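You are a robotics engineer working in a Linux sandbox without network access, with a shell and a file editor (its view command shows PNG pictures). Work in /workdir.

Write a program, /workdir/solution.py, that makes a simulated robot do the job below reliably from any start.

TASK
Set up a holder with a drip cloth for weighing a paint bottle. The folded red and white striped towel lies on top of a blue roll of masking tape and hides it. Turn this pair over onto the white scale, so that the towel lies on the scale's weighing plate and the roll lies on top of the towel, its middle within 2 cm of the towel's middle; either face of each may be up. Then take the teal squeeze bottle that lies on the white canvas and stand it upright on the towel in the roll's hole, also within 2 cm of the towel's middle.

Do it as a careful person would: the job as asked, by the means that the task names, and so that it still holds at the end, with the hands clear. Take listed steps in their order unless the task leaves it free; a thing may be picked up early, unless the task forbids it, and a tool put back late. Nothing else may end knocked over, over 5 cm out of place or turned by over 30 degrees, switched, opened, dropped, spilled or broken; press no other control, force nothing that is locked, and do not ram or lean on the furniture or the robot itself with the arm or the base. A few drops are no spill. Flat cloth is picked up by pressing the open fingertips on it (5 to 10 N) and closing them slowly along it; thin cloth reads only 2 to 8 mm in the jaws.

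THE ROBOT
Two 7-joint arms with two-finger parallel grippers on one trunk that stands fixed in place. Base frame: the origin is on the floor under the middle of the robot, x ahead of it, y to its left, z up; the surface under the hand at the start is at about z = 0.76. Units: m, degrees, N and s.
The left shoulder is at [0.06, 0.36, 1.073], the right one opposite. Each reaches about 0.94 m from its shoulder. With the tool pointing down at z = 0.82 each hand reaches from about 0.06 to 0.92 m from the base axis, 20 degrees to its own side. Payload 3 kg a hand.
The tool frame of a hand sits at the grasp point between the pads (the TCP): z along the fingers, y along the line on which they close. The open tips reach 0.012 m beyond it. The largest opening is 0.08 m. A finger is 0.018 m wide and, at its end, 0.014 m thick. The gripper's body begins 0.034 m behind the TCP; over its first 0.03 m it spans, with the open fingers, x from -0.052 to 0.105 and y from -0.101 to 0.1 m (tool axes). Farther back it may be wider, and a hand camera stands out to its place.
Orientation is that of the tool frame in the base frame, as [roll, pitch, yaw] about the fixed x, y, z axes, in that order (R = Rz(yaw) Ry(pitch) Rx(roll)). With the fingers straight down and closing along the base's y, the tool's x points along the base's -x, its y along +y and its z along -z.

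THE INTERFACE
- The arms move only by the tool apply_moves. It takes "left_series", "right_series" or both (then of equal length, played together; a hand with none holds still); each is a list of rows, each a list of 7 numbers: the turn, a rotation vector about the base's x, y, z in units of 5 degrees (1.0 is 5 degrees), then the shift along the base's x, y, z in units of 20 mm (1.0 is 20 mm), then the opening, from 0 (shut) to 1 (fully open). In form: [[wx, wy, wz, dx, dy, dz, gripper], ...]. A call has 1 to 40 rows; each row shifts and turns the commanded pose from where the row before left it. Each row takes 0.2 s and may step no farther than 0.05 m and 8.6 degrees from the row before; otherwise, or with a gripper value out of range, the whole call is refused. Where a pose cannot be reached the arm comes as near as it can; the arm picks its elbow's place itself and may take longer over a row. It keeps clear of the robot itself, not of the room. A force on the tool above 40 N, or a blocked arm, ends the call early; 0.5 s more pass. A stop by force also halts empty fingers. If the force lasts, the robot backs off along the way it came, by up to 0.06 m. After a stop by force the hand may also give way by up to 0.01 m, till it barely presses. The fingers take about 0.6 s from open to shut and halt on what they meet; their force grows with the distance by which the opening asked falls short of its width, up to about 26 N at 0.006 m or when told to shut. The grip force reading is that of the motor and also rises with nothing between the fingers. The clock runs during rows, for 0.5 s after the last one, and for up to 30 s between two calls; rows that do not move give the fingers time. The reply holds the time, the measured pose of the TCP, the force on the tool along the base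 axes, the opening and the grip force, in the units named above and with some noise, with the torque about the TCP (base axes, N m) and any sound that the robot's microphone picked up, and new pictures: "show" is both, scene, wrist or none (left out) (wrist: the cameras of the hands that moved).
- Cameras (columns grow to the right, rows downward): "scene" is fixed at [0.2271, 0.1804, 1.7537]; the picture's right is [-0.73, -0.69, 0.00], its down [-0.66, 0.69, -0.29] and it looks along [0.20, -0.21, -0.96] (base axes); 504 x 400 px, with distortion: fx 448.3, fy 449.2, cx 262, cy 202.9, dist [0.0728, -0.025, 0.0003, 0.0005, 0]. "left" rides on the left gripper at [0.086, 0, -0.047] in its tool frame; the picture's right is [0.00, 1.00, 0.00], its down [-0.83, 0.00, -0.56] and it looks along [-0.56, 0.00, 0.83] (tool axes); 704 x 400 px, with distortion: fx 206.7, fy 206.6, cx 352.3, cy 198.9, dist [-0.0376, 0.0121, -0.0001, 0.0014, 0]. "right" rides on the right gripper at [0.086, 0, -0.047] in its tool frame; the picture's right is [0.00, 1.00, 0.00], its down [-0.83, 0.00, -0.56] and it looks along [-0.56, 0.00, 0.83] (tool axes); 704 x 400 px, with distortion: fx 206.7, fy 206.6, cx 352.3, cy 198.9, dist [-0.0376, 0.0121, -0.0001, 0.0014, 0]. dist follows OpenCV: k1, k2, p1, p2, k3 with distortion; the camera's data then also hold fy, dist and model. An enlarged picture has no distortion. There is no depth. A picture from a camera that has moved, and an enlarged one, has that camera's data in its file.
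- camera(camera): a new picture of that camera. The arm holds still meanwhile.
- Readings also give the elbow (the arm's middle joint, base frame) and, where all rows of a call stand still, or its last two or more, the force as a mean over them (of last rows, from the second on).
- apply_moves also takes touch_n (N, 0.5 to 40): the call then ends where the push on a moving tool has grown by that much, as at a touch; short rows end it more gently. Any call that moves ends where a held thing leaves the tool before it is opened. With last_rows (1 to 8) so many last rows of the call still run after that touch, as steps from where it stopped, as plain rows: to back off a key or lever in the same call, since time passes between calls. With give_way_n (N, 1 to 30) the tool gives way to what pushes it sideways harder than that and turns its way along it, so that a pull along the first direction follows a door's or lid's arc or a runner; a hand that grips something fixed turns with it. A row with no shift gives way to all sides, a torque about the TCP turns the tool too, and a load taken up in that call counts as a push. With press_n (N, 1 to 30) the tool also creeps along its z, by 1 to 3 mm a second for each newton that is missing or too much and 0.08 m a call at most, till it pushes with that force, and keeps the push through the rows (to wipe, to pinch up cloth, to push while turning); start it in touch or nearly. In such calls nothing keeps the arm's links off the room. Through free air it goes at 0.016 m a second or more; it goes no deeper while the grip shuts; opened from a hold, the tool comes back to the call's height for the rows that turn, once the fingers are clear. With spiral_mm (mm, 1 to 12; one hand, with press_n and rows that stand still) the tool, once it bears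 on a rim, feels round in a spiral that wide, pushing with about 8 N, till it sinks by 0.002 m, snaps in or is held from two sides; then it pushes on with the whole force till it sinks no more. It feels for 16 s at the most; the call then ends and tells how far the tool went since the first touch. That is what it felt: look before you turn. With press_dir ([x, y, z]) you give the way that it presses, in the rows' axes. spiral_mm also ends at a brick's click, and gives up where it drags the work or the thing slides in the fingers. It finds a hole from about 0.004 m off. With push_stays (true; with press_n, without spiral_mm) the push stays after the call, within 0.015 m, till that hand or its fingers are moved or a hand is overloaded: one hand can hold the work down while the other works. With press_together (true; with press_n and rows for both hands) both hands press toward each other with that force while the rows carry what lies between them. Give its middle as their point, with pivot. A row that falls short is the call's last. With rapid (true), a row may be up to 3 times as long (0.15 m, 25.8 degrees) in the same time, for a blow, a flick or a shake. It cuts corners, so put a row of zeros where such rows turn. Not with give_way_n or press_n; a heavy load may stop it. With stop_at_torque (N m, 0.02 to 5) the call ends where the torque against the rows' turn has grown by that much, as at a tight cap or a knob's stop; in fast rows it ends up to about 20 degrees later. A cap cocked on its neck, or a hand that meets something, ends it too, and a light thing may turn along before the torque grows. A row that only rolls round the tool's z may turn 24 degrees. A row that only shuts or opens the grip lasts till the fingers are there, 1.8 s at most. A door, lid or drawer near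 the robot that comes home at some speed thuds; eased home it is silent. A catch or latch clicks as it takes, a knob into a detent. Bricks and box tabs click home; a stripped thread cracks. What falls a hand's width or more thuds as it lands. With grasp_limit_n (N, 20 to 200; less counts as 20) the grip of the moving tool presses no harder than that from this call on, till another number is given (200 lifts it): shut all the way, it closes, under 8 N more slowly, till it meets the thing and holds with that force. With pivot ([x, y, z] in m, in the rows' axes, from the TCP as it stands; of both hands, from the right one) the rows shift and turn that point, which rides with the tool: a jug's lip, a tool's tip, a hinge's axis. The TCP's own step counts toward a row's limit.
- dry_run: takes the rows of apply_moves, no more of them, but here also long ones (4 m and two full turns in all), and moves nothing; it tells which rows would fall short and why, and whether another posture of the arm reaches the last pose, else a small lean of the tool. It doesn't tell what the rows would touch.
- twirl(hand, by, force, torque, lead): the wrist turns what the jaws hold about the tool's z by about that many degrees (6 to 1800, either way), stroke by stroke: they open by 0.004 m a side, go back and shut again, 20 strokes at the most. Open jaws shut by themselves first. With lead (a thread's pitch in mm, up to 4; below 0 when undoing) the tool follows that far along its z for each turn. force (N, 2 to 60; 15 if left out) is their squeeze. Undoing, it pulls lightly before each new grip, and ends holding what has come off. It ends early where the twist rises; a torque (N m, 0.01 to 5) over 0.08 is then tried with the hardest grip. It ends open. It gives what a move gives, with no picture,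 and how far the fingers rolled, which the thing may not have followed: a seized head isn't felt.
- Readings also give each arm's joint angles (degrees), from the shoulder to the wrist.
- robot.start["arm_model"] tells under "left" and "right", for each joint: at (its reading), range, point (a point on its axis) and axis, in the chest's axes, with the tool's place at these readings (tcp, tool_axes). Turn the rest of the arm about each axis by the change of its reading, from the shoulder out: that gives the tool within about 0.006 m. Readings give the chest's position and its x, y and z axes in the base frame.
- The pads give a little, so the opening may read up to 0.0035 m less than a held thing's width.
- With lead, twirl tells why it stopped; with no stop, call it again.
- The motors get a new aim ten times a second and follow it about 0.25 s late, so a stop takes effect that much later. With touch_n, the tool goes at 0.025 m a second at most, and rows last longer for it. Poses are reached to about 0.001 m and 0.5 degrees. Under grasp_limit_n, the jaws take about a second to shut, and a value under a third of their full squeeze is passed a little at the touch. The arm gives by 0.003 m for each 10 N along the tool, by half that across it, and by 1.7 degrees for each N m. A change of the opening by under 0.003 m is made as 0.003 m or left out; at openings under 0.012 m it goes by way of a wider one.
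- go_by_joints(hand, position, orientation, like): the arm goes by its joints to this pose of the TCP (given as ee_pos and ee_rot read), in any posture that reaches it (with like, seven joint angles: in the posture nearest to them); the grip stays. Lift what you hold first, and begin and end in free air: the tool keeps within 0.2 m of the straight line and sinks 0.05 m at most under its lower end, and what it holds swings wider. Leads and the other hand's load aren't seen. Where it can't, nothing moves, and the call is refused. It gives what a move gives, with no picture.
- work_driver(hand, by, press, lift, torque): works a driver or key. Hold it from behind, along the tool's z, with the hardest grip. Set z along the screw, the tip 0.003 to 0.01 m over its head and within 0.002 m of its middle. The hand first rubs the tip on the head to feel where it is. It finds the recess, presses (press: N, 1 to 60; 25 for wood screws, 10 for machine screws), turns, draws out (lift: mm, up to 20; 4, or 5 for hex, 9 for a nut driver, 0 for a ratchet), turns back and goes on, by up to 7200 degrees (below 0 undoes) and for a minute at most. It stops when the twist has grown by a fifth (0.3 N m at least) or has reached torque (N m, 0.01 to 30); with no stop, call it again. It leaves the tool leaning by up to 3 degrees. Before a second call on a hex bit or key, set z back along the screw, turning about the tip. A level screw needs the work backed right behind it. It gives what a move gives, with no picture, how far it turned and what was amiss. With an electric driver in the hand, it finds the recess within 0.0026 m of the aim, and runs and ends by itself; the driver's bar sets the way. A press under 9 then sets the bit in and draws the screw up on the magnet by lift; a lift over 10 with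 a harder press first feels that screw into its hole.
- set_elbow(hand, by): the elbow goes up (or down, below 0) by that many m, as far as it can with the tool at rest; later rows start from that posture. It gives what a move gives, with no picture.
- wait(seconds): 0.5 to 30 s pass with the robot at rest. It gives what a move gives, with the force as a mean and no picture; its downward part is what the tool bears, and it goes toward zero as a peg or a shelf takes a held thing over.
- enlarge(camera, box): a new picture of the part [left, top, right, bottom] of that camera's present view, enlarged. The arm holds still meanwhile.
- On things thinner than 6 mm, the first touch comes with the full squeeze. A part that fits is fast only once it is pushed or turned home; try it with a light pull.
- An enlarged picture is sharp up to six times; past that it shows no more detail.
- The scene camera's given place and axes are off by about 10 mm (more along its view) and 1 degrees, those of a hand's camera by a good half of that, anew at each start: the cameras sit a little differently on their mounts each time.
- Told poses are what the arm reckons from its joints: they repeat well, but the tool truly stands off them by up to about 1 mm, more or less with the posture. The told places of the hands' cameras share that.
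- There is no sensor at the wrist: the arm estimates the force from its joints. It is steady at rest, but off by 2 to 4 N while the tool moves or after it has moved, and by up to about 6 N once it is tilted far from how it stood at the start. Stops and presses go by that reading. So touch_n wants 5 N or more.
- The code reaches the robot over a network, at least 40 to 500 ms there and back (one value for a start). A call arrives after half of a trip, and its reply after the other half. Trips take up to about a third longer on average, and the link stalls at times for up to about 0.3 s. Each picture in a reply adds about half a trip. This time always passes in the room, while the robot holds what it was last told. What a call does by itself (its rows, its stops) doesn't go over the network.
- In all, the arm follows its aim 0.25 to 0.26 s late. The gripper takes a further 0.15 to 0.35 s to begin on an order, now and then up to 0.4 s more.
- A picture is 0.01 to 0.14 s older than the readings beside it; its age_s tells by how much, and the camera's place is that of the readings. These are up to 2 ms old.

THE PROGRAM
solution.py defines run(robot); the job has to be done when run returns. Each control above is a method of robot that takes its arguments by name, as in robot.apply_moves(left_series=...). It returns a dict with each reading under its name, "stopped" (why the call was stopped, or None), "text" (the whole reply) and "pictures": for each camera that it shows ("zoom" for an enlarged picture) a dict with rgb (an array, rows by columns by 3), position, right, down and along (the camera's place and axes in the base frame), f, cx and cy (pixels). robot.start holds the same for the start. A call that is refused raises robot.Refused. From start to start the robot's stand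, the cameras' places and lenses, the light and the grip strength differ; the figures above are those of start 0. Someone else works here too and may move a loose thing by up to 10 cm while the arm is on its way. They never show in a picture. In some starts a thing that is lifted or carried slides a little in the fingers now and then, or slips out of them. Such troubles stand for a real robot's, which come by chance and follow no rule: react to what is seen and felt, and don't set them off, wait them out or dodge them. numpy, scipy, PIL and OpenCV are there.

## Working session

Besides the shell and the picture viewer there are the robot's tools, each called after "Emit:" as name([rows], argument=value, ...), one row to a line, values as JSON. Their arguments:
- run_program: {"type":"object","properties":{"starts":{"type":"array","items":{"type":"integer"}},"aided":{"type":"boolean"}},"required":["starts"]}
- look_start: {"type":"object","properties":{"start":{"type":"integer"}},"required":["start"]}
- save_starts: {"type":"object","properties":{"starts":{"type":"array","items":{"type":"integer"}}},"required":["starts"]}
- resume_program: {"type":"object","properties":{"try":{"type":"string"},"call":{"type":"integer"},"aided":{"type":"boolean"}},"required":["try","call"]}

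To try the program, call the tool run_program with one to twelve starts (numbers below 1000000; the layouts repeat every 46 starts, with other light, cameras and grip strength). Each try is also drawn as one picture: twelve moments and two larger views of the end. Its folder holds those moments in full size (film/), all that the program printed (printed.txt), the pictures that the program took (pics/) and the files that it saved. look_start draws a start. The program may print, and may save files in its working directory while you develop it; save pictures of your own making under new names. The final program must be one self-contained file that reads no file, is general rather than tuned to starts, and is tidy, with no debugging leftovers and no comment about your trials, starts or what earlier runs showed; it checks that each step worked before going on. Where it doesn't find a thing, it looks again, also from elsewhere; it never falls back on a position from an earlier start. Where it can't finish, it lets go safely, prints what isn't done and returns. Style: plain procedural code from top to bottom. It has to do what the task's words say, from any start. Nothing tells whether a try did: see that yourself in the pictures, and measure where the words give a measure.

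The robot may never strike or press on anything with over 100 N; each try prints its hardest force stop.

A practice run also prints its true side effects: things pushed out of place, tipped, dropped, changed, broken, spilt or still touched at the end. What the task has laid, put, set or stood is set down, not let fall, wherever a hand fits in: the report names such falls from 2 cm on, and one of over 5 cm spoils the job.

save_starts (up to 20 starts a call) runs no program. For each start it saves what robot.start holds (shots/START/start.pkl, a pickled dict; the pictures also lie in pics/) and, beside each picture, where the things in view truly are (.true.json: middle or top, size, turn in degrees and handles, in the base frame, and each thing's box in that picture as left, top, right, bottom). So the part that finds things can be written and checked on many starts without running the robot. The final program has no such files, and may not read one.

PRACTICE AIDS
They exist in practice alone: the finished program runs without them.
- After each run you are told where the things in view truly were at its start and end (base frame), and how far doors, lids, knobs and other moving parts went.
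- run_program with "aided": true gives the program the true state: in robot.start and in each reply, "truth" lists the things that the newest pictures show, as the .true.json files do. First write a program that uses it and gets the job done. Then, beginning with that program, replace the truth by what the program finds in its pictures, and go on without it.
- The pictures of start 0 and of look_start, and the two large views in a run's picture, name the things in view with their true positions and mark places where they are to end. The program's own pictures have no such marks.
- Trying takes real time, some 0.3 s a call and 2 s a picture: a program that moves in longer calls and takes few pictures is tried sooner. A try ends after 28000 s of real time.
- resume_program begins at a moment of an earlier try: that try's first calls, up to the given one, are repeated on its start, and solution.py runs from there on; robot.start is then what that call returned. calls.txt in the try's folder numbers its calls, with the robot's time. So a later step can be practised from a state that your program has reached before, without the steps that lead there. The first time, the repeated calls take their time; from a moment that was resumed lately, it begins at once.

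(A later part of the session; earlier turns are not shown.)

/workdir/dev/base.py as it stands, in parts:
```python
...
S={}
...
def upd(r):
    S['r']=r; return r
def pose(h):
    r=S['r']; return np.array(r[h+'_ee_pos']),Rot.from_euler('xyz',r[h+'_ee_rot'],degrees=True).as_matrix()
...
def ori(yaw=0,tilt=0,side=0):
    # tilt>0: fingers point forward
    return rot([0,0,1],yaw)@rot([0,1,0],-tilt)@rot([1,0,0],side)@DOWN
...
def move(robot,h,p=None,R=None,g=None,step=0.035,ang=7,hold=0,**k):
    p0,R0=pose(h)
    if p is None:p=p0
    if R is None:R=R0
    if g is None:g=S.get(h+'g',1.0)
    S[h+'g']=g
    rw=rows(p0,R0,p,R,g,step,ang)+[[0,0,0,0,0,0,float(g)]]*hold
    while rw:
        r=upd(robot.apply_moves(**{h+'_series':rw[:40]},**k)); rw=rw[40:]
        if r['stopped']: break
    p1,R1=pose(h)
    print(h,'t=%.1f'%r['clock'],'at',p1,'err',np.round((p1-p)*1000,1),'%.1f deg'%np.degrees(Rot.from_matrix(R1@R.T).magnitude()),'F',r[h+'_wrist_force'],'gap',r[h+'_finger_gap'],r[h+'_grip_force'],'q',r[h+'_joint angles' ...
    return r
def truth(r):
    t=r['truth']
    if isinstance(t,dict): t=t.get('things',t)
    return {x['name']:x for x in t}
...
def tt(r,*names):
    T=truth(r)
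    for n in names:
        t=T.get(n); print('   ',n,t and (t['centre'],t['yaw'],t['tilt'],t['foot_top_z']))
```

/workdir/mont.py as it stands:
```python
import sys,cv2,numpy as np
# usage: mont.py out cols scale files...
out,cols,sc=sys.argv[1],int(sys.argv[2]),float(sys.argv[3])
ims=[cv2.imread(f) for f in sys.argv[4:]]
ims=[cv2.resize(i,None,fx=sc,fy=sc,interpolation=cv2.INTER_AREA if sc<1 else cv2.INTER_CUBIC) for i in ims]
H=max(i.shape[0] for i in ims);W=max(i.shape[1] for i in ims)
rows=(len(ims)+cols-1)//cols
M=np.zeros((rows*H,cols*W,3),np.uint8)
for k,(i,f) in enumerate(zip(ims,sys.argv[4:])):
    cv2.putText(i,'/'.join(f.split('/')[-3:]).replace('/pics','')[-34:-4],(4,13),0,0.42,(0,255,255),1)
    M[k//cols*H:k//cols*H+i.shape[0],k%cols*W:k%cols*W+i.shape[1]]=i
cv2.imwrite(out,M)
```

View /workdir/m.png

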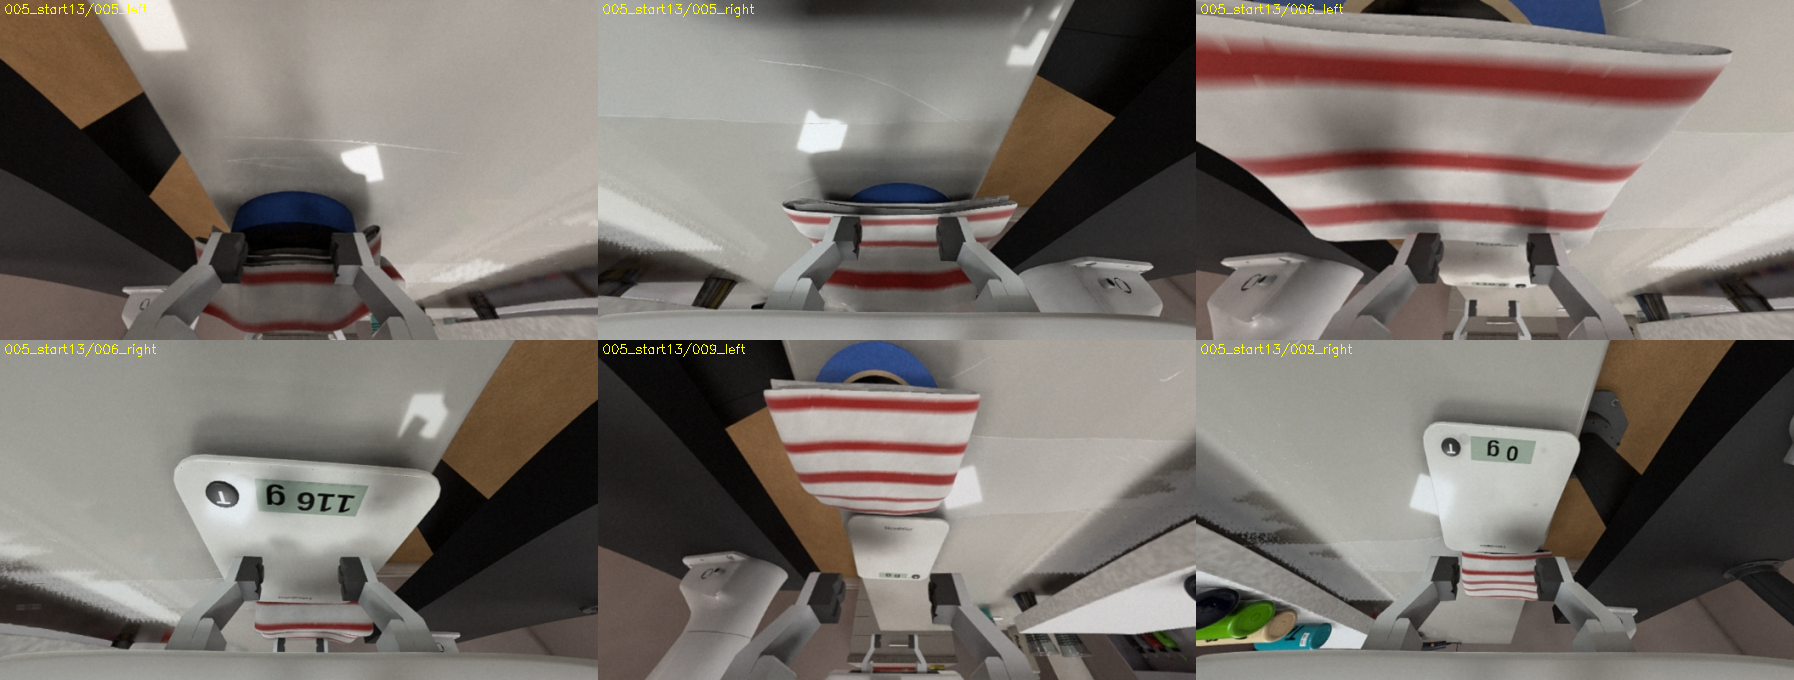

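View /workdir/runs/005_start13/film.png

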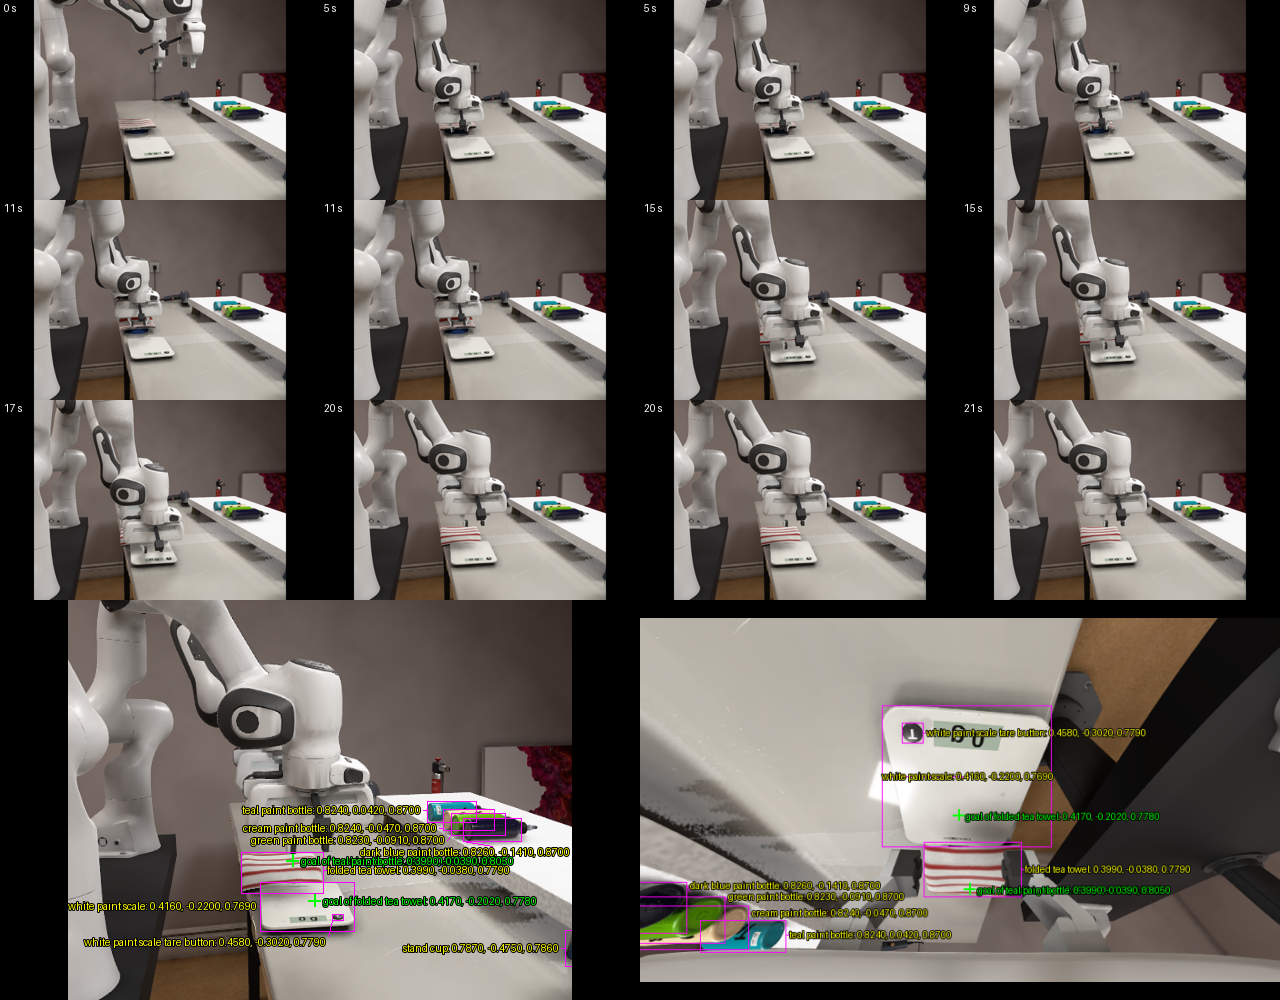

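```bash
cd /workdir; cat > dev/e1.py <<'E'
def run(robot):
    upd(robot.start); T=truth(robot.start)
    c=np.array(T['folded tea towel']['centre'])
    move(robot,'right',[0.55,-0.2,1.0],ori(90,0))
    move(robot,'right',[0.58,c[1]-0.1,0.9],ori(135,10))
    r=move(robot,'right',[c[0]+0.16,c[1]-0.10,0.80],ori(150,15))
    r=move(robot,'left',[c[0],c[1],0.9],ori(0,0))
    r=move(robot,'left',[c[0],c[1],0.825],ori(0,0))
    r=move(robot,'left',[c[0],c[1],0.80],ori(0,0),touch_n=5)
    r=upd(robot.apply_moves(left_series=[[0,0,0,0,0,0,1]]*5,press_n=7)); print(r['left_ee_pos'],r['left_wrist_force'],r['stopped'])
    r=robot.enlarge(camera='right',box=[240,240,470,370])
    for a,b in [(1,.75),(.75,.5),(.5,.25),(.25,0)]:
        r=upd(robot.apply_moves(left_series=[[0,0,0,0,0,0,float(g)] for g in np.linspace(a,b,8)],press_n=7)); print(r['left_ee_pos'],r['left_wrist_force'],r['left_finger_gap'],r['left_grip_force'],r['stopped'])
        tt(r,'folded tea towel','masking tape')
        r=robot.enlarge(camera='right',box=[240,240,470,370])
    r=move(robot,'left',[c[0],c[1],0.85],g=0,step=0.01)
    r=robot.enlarge(camera='right',box=[240,240,470,370])
    tt(r,'folded tea towel','masking tape')
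E
cat dev/base.py dev/e1.py > solution.py
```

```text
(no output)
```

Emit:
run_program(starts=[4], aided=true)

```text
start 4: the program ran to its end; ended at 29 s after 18 calls; force stops 3, the hardest at 40 N; side effects: none; picture: runs/006_start4/film.png
truly, at the start (base frame, m): folded tea towel middle [0.4, 0.15, 0.793], turned -90.0 degrees; white paint scale pan top [0.415, -0.102, 0.778], turned 0.0 degrees; teal paint bottle middle [0.824, 0.092, 0.87], turned -91.0 degrees; white paint scale middle [0.415, -0.12, 0.769], turned 0.0 degrees; white paint scale tare button middle [0.463, -0.199, 0.779], slid to -0.0 (shut 0.0, open 0.002); stand cup middle [0.788, 0.423, 0.786], turned -80.0 degrees
truly, at the end (base frame, m): folded tea towel middle [0.402, 0.152, 0.793], turned -90.0 degrees; white paint scale pan top [0.415, -0.102, 0.778], turned 0.0 degrees; masking tape middle [0.402, 0.151, 0.772], turned -90.0 degrees; teal paint bottle middle [0.824, 0.092, 0.87], turned -91.0 degrees; white paint scale middle [0.415, -0.12, 0.769], turned 0.0 degrees; white paint scale tare button middle [0.463, -0.199, 0.779], slid to -0.0 (shut 0.0, open 0.002); cream paint bottle middle [0.824, 0.003, 0.87], turned -91.0 degrees; green paint bottle middle [0.823, -0.041, 0.87], turned -91.0 degrees; dark blue paint bottle middle [0.826, -0.091, 0.87], turned -92.0 degrees; teal paint bottle cap middle [0.881, 0.091, 0.87], turned -91.0 degrees; cream paint bottle cap middle [0.881, 0.002, 0.87], turned -91.0 degrees; green paint bottle cap middle [0.88, -0.042, 0.87], turned -91.0 degrees; canvas middle [0.9, 0.0, 0.83], turned -90.0 degrees; teal paint bottle nozzle middle [0.899, 0.09, 0.87], turned to 0.0 degrees (shut 0.0, open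 180.0); cream paint bottle nozzle middle [0.9, 0.002, 0.87], turned to 0.0 degrees (shut 0.0, open 180.0); green paint bottle nozzle middle [0.898, -0.043, 0.87], turned to 0.0 degrees (shut 0.0, open 180.0)
truly, parts that move: white paint scale tare button slides from 0 (shut) to 2 (open) mm: -0 at the start, -0 to -0 on the way, -0 at the end; dark blue paint bottle nozzle turns from 0 (shut) to 180 (open) degrees: 0 at the start, 0 to 0 on the way, 0 at the end; green paint bottle nozzle turns from 0 (shut) to 180 (open) degrees: 0 at the start, 0 to 0 on the way, 0 at the end; cream paint bottle nozzle turns from 0 (shut) to 180 (open) degrees: 0 at the start, 0 to 0 on the way, 0 at the end; teal paint bottle nozzle turns from 0 (shut) to 180 (open) degrees: 0 at the start, 0 to 0 on the way, 0 at the end
right t=3.4 at [ 0.5517 -0.1999  1.    ] err [1.7 0.1 0. ] 0.2 deg F [0.8, 0.5, -1.7] gap 0.0799 0.1 q [28.4, -0.2, -10.3, 130.0, -0.2, 50.4, -71.7] None
right t=5.8 at [0.5784 0.05   0.9008] err [-1.6  0.   0.8] 0.1 deg F [-0.4, 0.4, 0.2] gap 0.0799 0.1 q [34.1, 31.6, 2.5, 99.6, 11.2, 51.1, -106.0] None
right t=7.2 at [0.5605 0.0495 0.7996] err [ 0.5 -0.5 -0.4] 0.1 deg F [0.6, 0.9, -1.9] gap 0.0799 0.0 q [29.4, 42.0, 8.0, 98.6, 11.5, 46.3, -122.7] None
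left t=9.8 at [0.3993 0.1496 0.9001] err [-0.7 -0.4  0.1] 0.2 deg F [3.4, 1.1, -1.8] gap 0.0799 0.0 q [10.2, -7.1, 22.6, 156.1, 5.1, 30.6, 28.3] None
left t=11.1 at [0.4004 0.1505 0.8257] err [0.4 0.5 0.7] 0.0 deg F [0.9, 0.4, -2.5] gap 0.0799 0.0 q [9.3, 7.8, 20.3, 155.8, -9.2, 17.2, 38.2] None
left t=12.6 at [0.401  0.1501 0.8137] err [ 1.   0.1 13.7] 0.0 deg F [0.6, -0.5, -1.4] gap 0.0799 0.0 q [10.4, 10.3, 18.5, 155.3, -12.3, 15.2, 40.5] stopped in row 1 (left hand): the force on the tool passed its limit at 40 N (the readings are from after the stop); the commanded pose is now the measured one
[0.401, 0.1501, 0.8136] [-1.9, 1.0, 7.4] None
[0.4008, 0.1496, 0.8136] [-1.1, 0.9, 7.5] 0.0602 0.5 None
    folded tea towel ([0.401, 0.15, 0.794], -90.0, 0, [0.784, 0.803])
    masking tape ([0.401, 0.15, 0.772], -90.0, 0, [0.76, 0.785])
[0.4009, 0.1497, 0.8136] [0.3, -0.6, -1.3] 0.0462 0.0 stopped in row 6 (left hand): the force on the tool passed its limit at 40 N (the readings are from after the stop); the commanded pose is now the measured one
    folded tea towel ([0.401, 0.151, 0.793], -90.0, 0, [0.784, 0.802])
    masking tape ([0.401, 0.15, 0.772], -90.0, 0, [0.76, 0.785])
[0.4011, 0.1493, 0.8136] [-1.3, 0.2, 5.5] 0.0207 1.4 None
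    folded tea towel ([0.402, 0.151, 0.793], -90.0, 0, [0.784, 0.802])
    masking tape ([0.401, 0.15, 0.772], -90.0, 0, [0.76, 0.785])
[0.4016, 0.1493, 0.8137] [0.4, 0.1, -0.2] 0.0 0.1 stopped in row 8 (left hand): the force on the tool passed its limit at 40 N (the readings are from after the stop); the commanded pose is now the measured one
    folded tea towel ([0.402, 0.152, 0.793], -90.0, 0, [0.784, 0.802])
    masking tape ([0.402, 0.151, 0.772], -90.0, 0, [0.76, 0.785])
left t=28.1 at [0.4003 0.1501 0.8496] err [ 0.3  0.1 -0.4] 0.0 deg F [-1.0, 1.8, -4.1] gap 0.0 0.0 q [8.4, 2.8, 22.6, 156.3, -2.8, 21.2, 33.5] None
    folded tea towel ([0.402, 0.152, 0.793], -90.0, 0, [0.784, 0.802])
    masking tape ([0.402, 0.151, 0.772], -90.0, 0, [0.76, 0.785])
```

```bash
cd /workdir; python3 mont.py m.png 3 0.7 $(ls runs/006_start4/pics/*.png | grep -v 000_)
```

```text
(no output)
```

View /workdir/m.png

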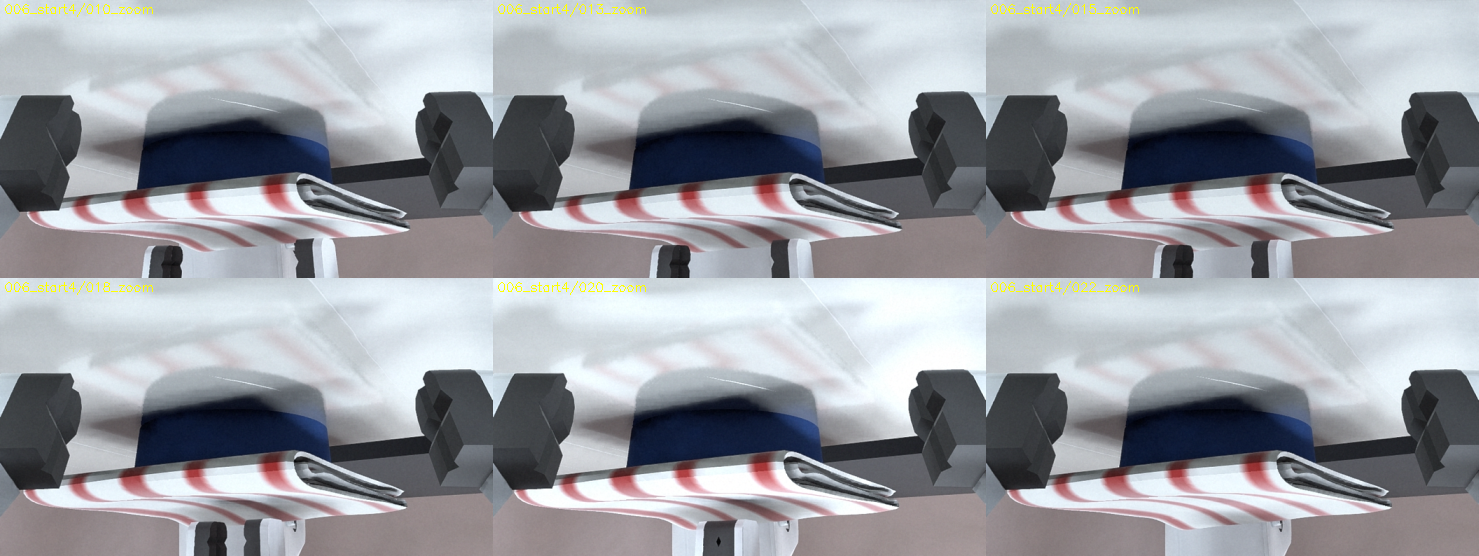

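```bash
cd /workdir; cat > dev/e1.py <<'E'
def run(robot):
    upd(robot.start); T=truth(robot.start)
    c=np.array(T['folded tea towel']['centre'])
    move(robot,'right',[0.6,-0.1,1.0],ori(90,0))
    move(robot,'right',[0.6,c[1]+0.0,0.9],ori(165,0))
    r=move(robot,'right',[c[0]+0.17,c[1]+0.01,0.81],ori(175,15))
    box=[200,230,500,400]
    s=42; sr=np.radians(s)
    a=np.array([0,-np.sin(sr),-np.cos(sr)]); b=np.array([0,np.cos(sr),-np.sin(sr)])
    R=ori(0,0,-s)
    e=np.array([c[0],c[1]+0.079,0.785])
    tcp=e-b*0.04+a*0.004
    print(tcp)
    move(robot,'left',tcp+[0,0.03,0.08],R)
    move(robot,'left',tcp+[0,0.03,0.0],R)
    r=move(robot,'left',tcp+[0,0.001,0],R,step=0.01,show='wrist')
    r=robot.enlarge(camera='right',box=box)
    n=12
    d=np.array([0,0.024,0.008])
    for k in range(2):
        rw=[[0,0,0,*map(float,d/n/0.02),float(1-(k*6+i+1)/n*0.72)] for i in range(6)]
        r=upd(robot.apply_moves(left_series=rw)); print(r['left_ee_pos'],r['left_wrist_force'],r['left_finger_gap'],r['left_grip_force'],r['stopped']);tt(r,'folded tea towel','masking tape')
        r=robot.enlarge(camera='right',box=box)
    r=move(robot,'left',g=0,hold=3,show='wrist')
    r=robot.enlarge(camera='right',box=box)
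    p=pose('left')[0]
    r=move(robot,'left',p+[0,-0.01,0.05],ori(0,0,-60),step=0.01); tt(r,'folded tea towel','masking tape')
    r=robot.enlarge(camera='right',box=box)
    move(robot,'right',[c[0]+0.2,c[1]+0.01,0.88],ori(175,25))
    r=move(robot,'left',p+[0,-0.02,0.12],ori(0,0,-80),step=0.01,show='wrist'); tt(r,'folded tea towel','masking tape')
    r=robot.enlarge(camera='right',box=box)
E
cat dev/base.py dev/e1.py > solution.py
```

```text
(no output)
```

Emit:
run_program(starts=[4], aided=true)

```text
start 4: the program ran to its end; ended at 27 s after 18 calls; force stops 0; side effects: none; picture: runs/007_start4/film.png
truly, at the start (base frame, m): folded tea towel middle [0.4, 0.15, 0.793], turned -90.0 degrees; white paint scale pan top [0.415, -0.102, 0.778], turned 0.0 degrees; teal paint bottle middle [0.824, 0.092, 0.87], turned -91.0 degrees; white paint scale middle [0.415, -0.12, 0.769], turned 0.0 degrees; white paint scale tare button middle [0.463, -0.199, 0.779], slid to -0.0 (shut 0.0, open 0.002); stand cup middle [0.788, 0.423, 0.786], turned -80.0 degrees
truly, at the end (base frame, m): folded tea towel middle [0.4, 0.139, 0.786], turned -90.0 degrees; white paint scale pan top [0.415, -0.102, 0.778], turned 0.0 degrees; masking tape middle [0.4, 0.15, 0.772], turned -90.0 degrees; teal paint bottle middle [0.824, 0.092, 0.87], turned -91.0 degrees; cream paint bottle middle [0.824, 0.003, 0.87], turned -91.0 degrees; teal paint bottle cap middle [0.881, 0.091, 0.87], turned -91.0 degrees; green paint bottle middle [0.823, -0.041, 0.87], turned -91.0 degrees; teal paint bottle nozzle middle [0.899, 0.09, 0.87], turned to 0.0 degrees (shut 0.0, open 180.0); cream paint bottle cap middle [0.881, 0.002, 0.87], turned -91.0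 degrees; dark blue paint bottle middle [0.826, -0.091, 0.87], turned -92.0 degrees; stand cup middle [0.788, 0.423, 0.786], turned -80.0 degrees; cream paint bottle nozzle middle [0.9, 0.002, 0.87], turned to 0.0 degrees (shut 0.0, open 180.0); canvas middle [0.9, 0.0, 0.83], turned -90.0 degrees; white paint scale middle [0.415, -0.12, 0.769], turned 0.0 degrees; green paint bottle cap middle [0.88, -0.042, 0.87], turned -91.0 degrees; green paint bottle nozzle middle [0.898, -0.043, 0.87], turned to 0.0 degrees (shut 0.0, open 180.0)
truly, parts that move: white paint scale tare button slides from 0 (shut) to 2 (open) mm: -0 at the start, -0 to -0 on the way, -0 at the end; dark blue paint bottle nozzle turns from 0 (shut) to 180 (open) degrees: 0 at the start, 0 to 0 on the way, 0 at the end; green paint bottle nozzle turns from 0 (shut) to 180 (open) degrees: 0 at the start, 0 to 0 on the way, 0 at the end; cream paint bottle nozzle turns from 0 (shut) to 180 (open) degrees: 0 at the start, 0 to 0 on the way, 0 at the end; teal paint bottle nozzle turns from 0 (shut) to 180 (open) degrees: 0 at the start, 0 to 0 on the way, 0 at the end
right t=3.2 at [ 0.6004 -0.1     1.0005] err [0.4 0.  0.5] 0.4 deg F [0.8, 0.7, -1.4] gap 0.0799 0.1 q [25.7, 12.9, -0.1, 112.6, 0.3, 54.5, -64.8] None
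right t=6.2 at [0.5999 0.1493 0.8996] err [-0.1 -0.7 -0.4] 0.4 deg F [-0.3, 0.9, -2.3] gap 0.0799 0.0 q [34.0, 46.6, 13.2, 75.0, -11.3, 59.9, -116.0] None
right t=7.7 at [0.5703 0.1604 0.81  ] err [0.3 0.4 0. ] 0.4 deg F [0.1, 1.4, -1.3] gap 0.0799 0.1 q [30.5, 59.7, 19.6, 65.9, -6.2, 66.2, -129.6] None
[0.4    0.1966 0.8088]
left t=10.0 at [0.3995 0.2266 0.8896] err [-0.5  0.   0.8] 0.2 deg F [1.5, -0.2, -2.7] gap 0.0799 0.0 q [14.3, -7.0, -5.3, 160.6, 70.0, 44.1, -51.3] None
left t=11.3 at [0.4002 0.2267 0.8086] err [ 0.2  0.1 -0.2] 0.1 deg F [-1.3, -0.7, -3.0] gap 0.0799 0.0 q [14.7, 10.5, -4.4, 155.3, 84.6, 42.3, -68.6] None
left t=12.7 at [0.4004 0.1977 0.809 ] err [0.4 0.1 0.2] 0.2 deg F [-0.6, -0.8, -2.8] gap 0.0799 0.1 q [17.1, 10.8, -1.7, 154.4, 88.7, 40.4, -67.5] None
[0.4002, 0.2092, 0.8126] [-2.3, -0.7, -2.4] 0.051 0.1 None
    folded tea towel ([0.4, 0.142, 0.788], -90.0, 1, [0.768, 0.808])
    masking tape ([0.4, 0.15, 0.772], -90.0, 0, [0.76, 0.785])
[0.4005, 0.2207, 0.8173] [-1.6, -1.1, -2.9] 0.0221 0.1 None
    folded tea towel ([0.4, 0.139, 0.786], -90.0, 1, [0.763, 0.809])
    masking tape ([0.4, 0.15, 0.772], -90.0, 0, [0.76, 0.785])
left t=19.6 at [0.4002 0.2214 0.8173] err [-0.3  0.7  0. ] 0.0 deg F [-0.8, -0.3, -3.0] gap 0.0 24.8 q [15.1, 8.6, -3.8, 155.8, 83.6, 41.7, -66.1] None
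left t=22.1 at [0.4004 0.2115 0.8673] err [ 0.2  0.1 -0. ] 0.4 deg F [-1.3, -1.1, -1.7] gap 0.0 24.4 q [9.3, 5.1, -7.3, 156.6, 81.6, 61.6, -69.3] None
    folded tea towel ([0.4, 0.139, 0.786], -90.0, 1, [0.763, 0.809])
    masking tape ([0.4, 0.15, 0.772], -90.0, 0, [0.76, 0.785])
right t=24.1 at [0.5959 0.1595 0.8727] err [-4.1 -0.5 -7.3] 1.3 deg F [0.8, 1.2, -0.5] gap 0.0799 0.1 q [34.2, 76.1, 20.6, 25.1, -2.9, 96.5, -132.6] None
left t=26.5 at [0.4005 0.2019 0.9379] err [0.3 0.5 0.6] 0.2 deg F [-1.0, -1.5, -2.9] gap 0.0 25.1 q [4.6, 2.6, -10.3, 156.6, 81.4, 82.9, -69.1] None
    folded tea towel ([0.4, 0.139, 0.786], -90.0, 1, [0.763, 0.809])
    masking tape ([0.4, 0.15, 0.772], -90.0, 0, [0.76, 0.785])
```

```bash
cd /workdir; python3 mont.py m.png 3 0.7 $(ls runs/007_start4/pics/*.png | grep -v 000_)
```

```text
(no output)
```

View /workdir/m.png

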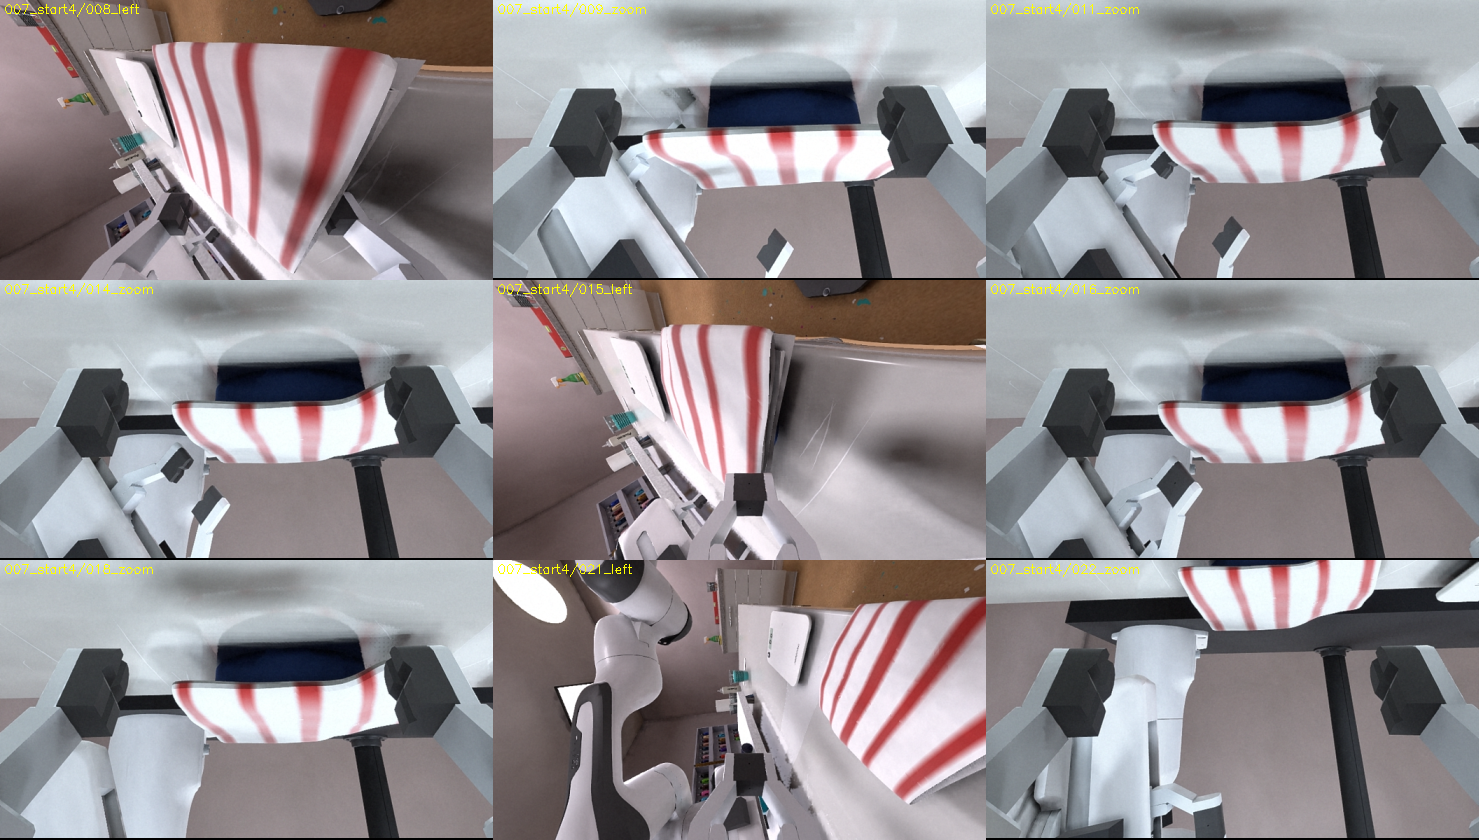

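```bash
cd /workdir; cat > dev/e1.py <<'E'
def run(robot):
    upd(robot.start); T=truth(robot.start)
    move(robot,'right',[0.5,-0.3,1.0],ori(0,0))
    def probe(name,R,g,z0):
        import io,contextlib
        with contextlib.redirect_stdout(io.StringIO()):
            move(robot,'left',[0.56,0.22,0.88],R,g)
            move(robot,'left',[0.56,0.22,z0],R,g,hold=2)
            r=move(robot,'left',[0.56,0.22,z0-0.04],R,g,step=0.001,touch_n=5)
            z=pose('left')[0][2]
            move(robot,'left',[0.56,0.22,0.88],R,g)
        print(name,g,'z-0.76=%.4f'%(z-0.76),r['stopped'] and r['stopped'][:90])
    probe('down',ori(0,0),1,0.78)
    for s in (30,40,45,50,55,65):
        sr=np.radians(s); pred=max(0.054*np.sin(sr)+0.012*np.cos(sr),0.1*np.sin(sr)-0.034*np.cos(sr))
        probe('side %d pred %.4f'%(s,pred),ori(0,0,-s),1,0.76+pred+0.005)
    for s in (35,45):
        sr=np.radians(s); pred=max(0.014*np.sin(sr)+0.012*np.cos(sr),0.1*np.sin(sr)-0.034*np.cos(sr))
        probe('side %d pred %.4f'%(s,pred),ori(0,0,-s),0,0.76+pred+0.005)
    for s in (20,30,40):
        sr=np.radians(s); pred=max(0.009*np.sin(sr)+0.012*np.cos(sr),0.105*np.sin(sr)-0.034*np.cos(sr))
        probe('camdown %d pred %.4f'%(s,pred),ori(-60,s),1,0.76+pred+0.008)
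    for s in (45,60):
        sr=np.radians(s); pred=max(0.009*np.sin(sr)+0.012*np.cos(sr),0.052*np.sin(sr)-0.034*np.cos(sr))
        probe('camup %d pred %.4f'%(s,pred),ori(60,-s),1,0.76+pred+0.008)
E
cat dev/base.py dev/e1.py > solution.py
```

```text
(no output)
```

Emit:
run_program(starts=[4], aided=true)

```text
start 4: the program ran to its end; ended at 116 s after 57 calls; force stops 0; side effects: none; picture: runs/008_start4/film.png
truly, at the start (base frame, m): folded tea towel middle [0.4, 0.15, 0.793], turned -90.0 degrees; white paint scale pan top [0.415, -0.102, 0.778], turned 0.0 degrees; teal paint bottle middle [0.824, 0.092, 0.87], turned -91.0 degrees; white paint scale middle [0.415, -0.12, 0.769], turned 0.0 degrees; white paint scale tare button middle [0.463, -0.199, 0.779], slid to -0.0 (shut 0.0, open 0.002); stand cup middle [0.788, 0.423, 0.786], turned -80.0 degrees
truly, at the end (base frame, m): folded tea towel middle [0.4, 0.15, 0.791], turned -90.0 degrees; white paint scale pan top [0.415, -0.102, 0.778], turned 0.0 degrees; masking tape middle [0.4, 0.15, 0.772], turned -90.0 degrees; teal paint bottle middle [0.824, 0.092, 0.87], turned -91.0 degrees; white paint scale tare button middle [0.463, -0.199, 0.779], slid to -0.0 (shut 0.0, open 0.002); white paint scale middle [0.415, -0.12, 0.769], turned 0.0 degrees; stand cup middle [0.788, 0.423, 0.786], turned -80.0 degrees; cream paint bottle middle [0.824, 0.003, 0.87], turned -91.0 degrees; teal paint bottle cap middle [0.881, 0.091, 0.87], turned -91.0 degrees; teal paint bottle nozzle middle [0.899, 0.09, 0.87], turned to 0.0 degrees (shut 0.0, open 180.0); green paint bottle middle [0.823, -0.041, 0.87], turned -91.0 degrees; stand cup middle [0.787, -0.425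, 0.786], turned -10.0 degrees; cream paint bottle cap middle [0.881, 0.002, 0.87], turned -91.0 degrees; paint cup middle [0.71, -0.575, 0.816], turned -70.0 degrees; dark blue paint bottle middle [0.826, -0.091, 0.87], turned -92.0 degrees; cream paint bottle nozzle middle [0.9, 0.002, 0.87], turned to 0.0 degrees (shut 0.0, open 180.0)
truly, parts that move: white paint scale tare button slides from 0 (shut) to 2 (open) mm: -0 at the start, -0 to -0 on the way, -0 at the end; teal paint bottle nozzle turns from 0 (shut) to 180 (open) degrees: 0 at the start, 0 to 0 on the way, 0 at the end; cream paint bottle nozzle turns from 0 (shut) to 180 (open) degrees: 0 at the start, 0 to 0 on the way, 0 at the end
right t=2.2 at [ 0.5007 -0.3001  0.9999] err [ 0.7 -0.1 -0.1] 0.2 deg F [-0.3, 0.8, 0.1] gap 0.0799 0.1 q [18.0, -12.3, -10.3, 143.5, -2.7, 48.7, 9.7] None
down 1 z-0.76=0.0119 stopped in row 12 (left hand): the force on the tool changed by as much as was asked; the 
side 30 pred 0.0374 1 z-0.76=0.0376 stopped in row 8 (left hand): the force on the tool changed by as much as was asked; the c
side 40 pred 0.0439 1 z-0.76=0.0440 stopped in row 8 (left hand): the force on the tool changed by as much as was asked; the c
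side 45 pred 0.0467 1 z-0.76=0.0468 stopped in row 7 (left hand): the force on the tool changed by as much as was asked; the c
side 50 pred 0.0547 1 z-0.76=0.0492 stopped in row 14 (left hand): the force on the tool changed by as much as was asked; the 
side 55 pred 0.0624 1 z-0.76=0.0566 stopped in row 13 (left hand): the force on the tool changed by as much as was asked; the 
side 65 pred 0.0763 1 z-0.76=0.0716 stopped in row 13 (left hand): the force on the tool changed by as much as was asked; the 
side 35 pred 0.0295 0 z-0.76=0.0240 stopped in row 14 (left hand): the force on the tool changed by as much as was asked; the 
side 45 pred 0.0467 0 z-0.76=0.0406 stopped in row 14 (left hand): the force on the tool changed by as much as was asked; the 
camdown 20 pred 0.0144 1 z-0.76=0.0145 stopped in row 10 (left hand): the force on the tool changed by as much as was asked; the 
camdown 30 pred 0.0231 1 z-0.76=0.0149 stopped in row 19 (left hand): the force on the tool changed by as much as was asked; the 
camdown 40 pred 0.0414 1 z-0.76=0.0229 stopped in row 30 (left hand): the force on the tool changed by as much as was asked; the 
camup 45 pred 0.0148 1 z-0.76=0.0148 stopped in row 11 (left hand): the force on the tool changed by as much as was asked; the 
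camup 60 pred 0.0280 1 z-0.76=0.0221 stopped in row 15 (left hand): the force on the tool changed by as much as was asked; the
```

```bash
cd /workdir; sed -i 's/^ims=\[cv2.imread(f) for f in sys.argv\[4:\]\]/import os\nims=[cv2.imread(f) for f in sys.argv[4:]]\nif os.environ.get("FLIP"): ims=[np.ascontiguousarray(i[::-1,::-1]) for i in ims]/' mont.py
sed -i "s/^    print(h,'t=%.1f'/    if S.get('v',h)==h or r['stopped']: print(h,'t=%.1f'/" dev/base.py
cat > dev/e1.py <<'E'
def run(robot):
    upd(robot.start); T=truth(robot.start); S['v']='left'
    var='A' if abs(robot.start['left_ee_pos'][0]-0.5225)<0.002 else 'B'
    print(var)
    c=np.array(T['folded tea towel']['centre'])
    move(robot,'right',[0.6,c[1]+0.0,0.95],ori(165,0))
    r=move(robot,'right',[c[0]+0.17,c[1]+0.01,0.81],ori(175,15))
    box=[200,230,500,400]
    def ab(s):
        sr=np.radians(s)
        return np.array([0,-np.sin(sr),-np.cos(sr)]),np.array([0,np.cos(sr),-np.sin(sr)])
    s=50; a,b=ab(s)
    R=ori(0,0,-s)
    e=np.array([c[0],c[1]+0.079,0.785])
    tcp=e-b*0.04+a*0.0055
    move(robot,'left',tcp+[0,0.03,0.08],R)
    move(robot,'left',tcp+[0,0.03,0.0],R)
    r=move(robot,'left',tcp+[0,0.000,0],R,step=0.01)
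    r=robot.enlarge(camera='right',box=box)
    if var=='B':
        a,b=ab(65)
        r=move(robot,'left',e+[0,-0.004,0.016]-b*0.04+a*0.0055,ori(0,0,-65),step=0.004,ang=2);tt(r,'folded tea towel','masking tape')
    r=robot.enlarge(camera='right',box=box)
    r=upd(robot.apply_moves(left_series=[[0,0,0,0,0,0,float(g)] for g in list(np.linspace(1,0,8))+[0,0]])); print(r['left_ee_pos'],r['left_wrist_force'],r['left_finger_gap'],r['left_grip_force'],r['stopped']);tt(r,'folded tea towel','masking tape')
    S['leftg']=0
    r=robot.enlarge(camera='right',box=box)
    p=pose('left')[0]
    r=move(robot,'left',[p[0],p[1]-0.01,0.87],ori(0,0,-70),step=0.01); tt(r,'folded tea towel','masking tape')
    r=robot.enlarge(camera='right',box=box)
    move(robot,'right',[c[0]+0.17,c[1]+0.01,0.87],ori(175,15))
    r=move(robot,'left',[p[0],p[1]-0.03,0.93],ori(0,0,-80),step=0.01,show='wrist'); tt(r,'folded tea towel','masking tape')
    r=robot.enlarge(camera='right',box=[150,170,550,400])
E
cat dev/base.py dev/e1.py > solution.py
```

```text
(no output)
```

Emit:
run_program(starts=[4,9], aided=true)

```text
start 4: the program ran to its end; ended at 24 s after 14 calls; force stops 0; side effects: tea towel is still touched; picture: runs/009_start4/film.png
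truly, at the start (base frame, m): folded tea towel middle [0.4, 0.15, 0.793], turned -90.0 degrees; white paint scale pan top [0.415, -0.102, 0.778], turned 0.0 degrees; teal paint bottle middle [0.824, 0.092, 0.87], turned -91.0 degrees; white paint scale middle [0.415, -0.12, 0.769], turned 0.0 degrees; white paint scale tare button middle [0.463, -0.199, 0.779], slid to -0.0 (shut 0.0, open 0.002); stand cup middle [0.788, 0.423, 0.786], turned -80.0 degrees
truly, at the end (base frame, m): folded tea towel middle [0.4, 0.132, 0.877], turned -90.0 degrees; white paint scale pan top [0.415, -0.102, 0.778], turned 0.0 degrees; masking tape middle [0.4, 0.15, 0.772], turned -90.0 degrees; teal paint bottle middle [0.824, 0.092, 0.87], turned -91.0 degrees; cream paint bottle middle [0.824, 0.003, 0.87], turned -91.0 degrees; green paint bottle middle [0.823, -0.041, 0.87], turned -91.0 degrees; teal paint bottle cap middle [0.881, 0.091, 0.87], turned -91.0 degrees; white paint scale middle [0.415, -0.12, 0.769], turned 0.0 degrees; teal paint bottle nozzle middle [0.899, 0.09, 0.87], turned to 0.0 degrees (shut 0.0, open 180.0); cream paint bottle cap middle [0.881, 0.002, 0.87], turned -91.0 degrees; dark blue paint bottle middle [0.826, -0.091, 0.87], turned -92.0 degrees; stand cup middle [0.788, 0.423, 0.786], turned -80.0 degrees; cream paint bottle nozzle middle [0.9, 0.002, 0.87], turned to 0.0 degrees (shut 0.0, open 180.0); canvas middle [0.9, 0.0, 0.83], turned -90.0 degrees; green paint bottle cap middle [0.88, -0.042, 0.87], turned -91.0 degrees; white paint scale tare button middle [0.463, -0.199, 0.779], slid to -0.0 (shut 0.0, open 0.002)
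truly, parts that move: white paint scale tare button slides from 0 (shut) to 2 (open) mm: -0 at the start, -0 to -0 on the way, -0 at the end; teal paint bottle nozzle turns from 0 (shut) to 180 (open) degrees: 0 at the start, 0 to 0 on the way, 0 at the end; cream paint bottle nozzle turns from 0 (shut) to 180 (open) degrees: 0 at the start, 0 to 0 on the way, 0 at the end; green paint bottle nozzle turns from 0 (shut) to 180 (open) degrees: 0 at the start, 0 to 0 on the way, 0 at the end
A
left t=9.6 at [0.3995 0.2293 0.8926] err [-0.5  0.2  0.5] 0.4 deg F [1.1, -0.3, -3.4] gap 0.0799 0.1 q [12.1, -5.1, -8.0, 159.9, 73.5, 51.8, -57.7] None
left t=11.0 at [0.4001 0.2285 0.8116] err [ 0.1 -0.6 -0.5] 0.4 deg F [0.1, -0.9, -3.0] gap 0.0799 0.1 q [12.0, 12.6, -7.1, 154.4, 84.1, 52.0, -72.9] None
left t=12.5 at [0.4005 0.1989 0.8129] err [ 0.5 -0.2  0.8] 0.3 deg F [-0.7, -2.1, -2.4] gap 0.0799 0.1 q [14.5, 12.4, -4.3, 154.0, 89.0, 49.9, -71.9] None
[0.4007, 0.199, 0.8129] [-0.3, -1.6, -2.3] 0.0187 29.4 None
    folded tea towel ([0.4, 0.13, 0.798], -90.0, 7, [0.758, 0.838])
    masking tape ([0.4, 0.15, 0.772], -90.0, 0, [0.76, 0.785])
left t=19.9 at [0.4003 0.189  0.8697] err [-0.4  0.  -0.3] 0.2 deg F [-0.1, -1.1, -2.8] gap 0.0167 23.1 q [7.9, 10.3, -6.9, 154.8, 85.9, 71.7, -74.0] None
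    folded tea towel ([0.4, 0.137, 0.818], -90.0, 53, [0.755, 0.88])
    masking tape ([0.4, 0.15, 0.772], -90.0, 0, [0.76, 0.785])
left t=23.6 at [0.4006 0.1691 0.93  ] err [-0.1  0.1  0. ] 0.4 deg F [0.0, 0.1, -5.2] gap 0.0167 23.3 q [6.8, 4.3, -6.5, 156.2, 86.7, 81.0, -70.4] None
    folded tea towel ([0.4, 0.132, 0.877], -90.0, 68, [0.806, 0.947])
    masking tape ([0.4, 0.15, 0.772], -90.0, 0, [0.76, 0.785])

start 9: the program ran to its end; ended at 26 s after 15 calls; force stops 0; side effects: tea towel is still touched; picture: runs/009_start9/film.png
truly, at the start (base frame, m): folded tea towel middle [0.4, 0.15, 0.793], turned -90.0 degrees; white paint scale pan top [0.415, -0.102, 0.778], turned 0.0 degrees; teal paint bottle middle [0.824, 0.092, 0.87], turned -91.0 degrees; white paint scale tare button middle [0.464, -0.199, 0.779], slid to -0.0 (shut 0.0, open 0.002); white paint scale middle [0.415, -0.12, 0.769], turned 0.0 degrees; dark blue paint bottle middle [0.826, -0.09, 0.87], turned -92.0 degrees; green paint bottle middle [0.823, -0.041, 0.87], turned -91.0 degrees; cream paint bottle middle [0.824, 0.003, 0.87], turned -91.0 degrees; stand cup middle [0.787, 0.423, 0.786], turned -80.0 degrees; dark blue paint bottle cap middle [0.883, -0.092, 0.87], turned -92.0 degrees
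truly, at the end (base frame, m): folded tea towel middle [0.401, 0.136, 0.866], turned -90.0 degrees; white paint scale pan top [0.415, -0.102, 0.778], turned 0.0 degrees; masking tape middle [0.4, 0.15, 0.772], turned -90.0 degrees; teal paint bottle middle [0.824, 0.092, 0.87], turned -91.0 degrees; cream paint bottle middle [0.824, 0.003, 0.87], turned -91.0 degrees; green paint bottle middle [0.823, -0.041, 0.87], turned -91.0 degrees; teal paint bottle cap middle [0.881, 0.091, 0.87], turned -91.0 degrees; white paint scale middle [0.415, -0.12, 0.769], turned 0.0 degrees; teal paint bottle nozzle middle [0.899, 0.09, 0.87], turned to 0.0 degrees (shut 0.0, open 180.0); cream paint bottle cap middle [0.881, 0.002, 0.87], turned -91.0 degrees; stand cup middle [0.787, 0.423, 0.786], turned -80.0 degrees; dark blue paint bottle middle [0.826, -0.09, 0.87], turned -92.0 degrees; cream paint bottle nozzle middle [0.9, 0.002, 0.87], turned to 0.0 degrees (shut 0.0, open 180.0); canvas middle [0.9, 0.0, 0.83], turned -90.0 degrees; green paint bottle cap middle [0.88, -0.042, 0.87], turned -91.0 degrees; green paint bottle nozzle middle [0.898, -0.042, 0.87], turned to 0.0 degrees (shut 0.0, open 180.0)
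truly, parts that move: white paint scale tare button slides from 0 (shut) to 2 (open) mm: -0 at the start, -0 to -0 on the way, -0 at the end; teal paint bottle nozzle turns from 0 (shut) to 180 (open) degrees: 0 at the start, 0 to 0 on the way, 0 at the end; cream paint bottle nozzle turns from 0 (shut) to 180 (open) degrees: 0 at the start, 0 to 0 on the way, 0 at the end; green paint bottle nozzle turns from 0 (shut) to 180 (open) degrees: 0 at the start, 0 to 0 on the way, 0 at the end
B
left t=9.7 at [0.4002 0.2295 0.8929] err [0.2 0.4 0.8] 0.1 deg F [-1.3, -1.8, 1.6] gap 0.08 0.1 q [22.8, -5.1, -19.0, 159.7, 72.3, 51.5, -57.2] None
left t=11.2 at [0.3998 0.2288 0.8111] err [-0.2 -0.3 -1. ] 0.2 deg F [-1.4, -0.9, 0.4] gap 0.08 0.1 q [22.6, 12.9, -17.4, 154.6, 85.7, 53.6, -73.1] None
left t=12.6 at [0.3997 0.1987 0.813 ] err [-0.3 -0.4  0.9] 0.2 deg F [-0.6, -2.0, 1.4] gap 0.08 0.1 q [25.0, 12.6, -14.4, 154.2, 90.1, 51.7, -72.0] None
left t=15.5 at [0.4001 0.204  0.8342] err [ 0.1  0.9 -0.7] 0.2 deg F [-2.2, -4.0, 1.2] gap 0.08 0.0 q [18.1, 15.4, -16.9, 153.2, 87.1, 69.6, -77.0] None
    folded tea towel ([0.4, 0.144, 0.79], -90.0, 1, [0.765, 0.815])
    masking tape ([0.4, 0.15, 0.772], -90.0, 0, [0.76, 0.785])
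[0.4001, 0.204, 0.834] [-2.1, -4.0, 1.3] 0.017 42.5 None
    folded tea towel ([0.4, 0.132, 0.8], -90.0, 6, [0.752, 0.848])
    masking tape ([0.4, 0.15, 0.772], -90.0, 0, [0.76, 0.785])
left t=21.4 at [0.4004 0.1939 0.8703] err [ 0.3 -0.1  0.3] 0.1 deg F [-0.5, -4.6, 0.2] gap 0.0169 42.0 q [17.2, 10.5, -16.9, 154.9, 86.1, 73.5, -74.3] None
    folded tea towel ([0.4, 0.133, 0.818], -90.0, 46, [0.754, 0.882])
    masking tape ([0.4, 0.15, 0.772], -90.0, 0, [0.76, 0.785])
left t=25.3 at [0.4002 0.1737 0.9295] err [ 0.1 -0.3 -0.5] 0.1 deg F [-2.1, -2.3, 0.5] gap 0.0169 42.3 q [16.0, 4.3, -16.5, 156.5, 86.7, 81.8, -70.3] None
    folded tea towel ([0.4, 0.135, 0.866], -90.0, 71, [0.793, 0.939])
    masking tape ([0.4, 0.15, 0.772], -90.0, 0, [0.76, 0.785])
```

```bash
cd /workdir; FLIP=1 python3 mont.py m.png 3 0.7 $(ls runs/009_start4/pics/*.png runs/010_start9/pics/*.png | grep -v 000_)
```

```text
ls: cannot access 'runs/010_start9/pics/*.png': No such file or directory
```

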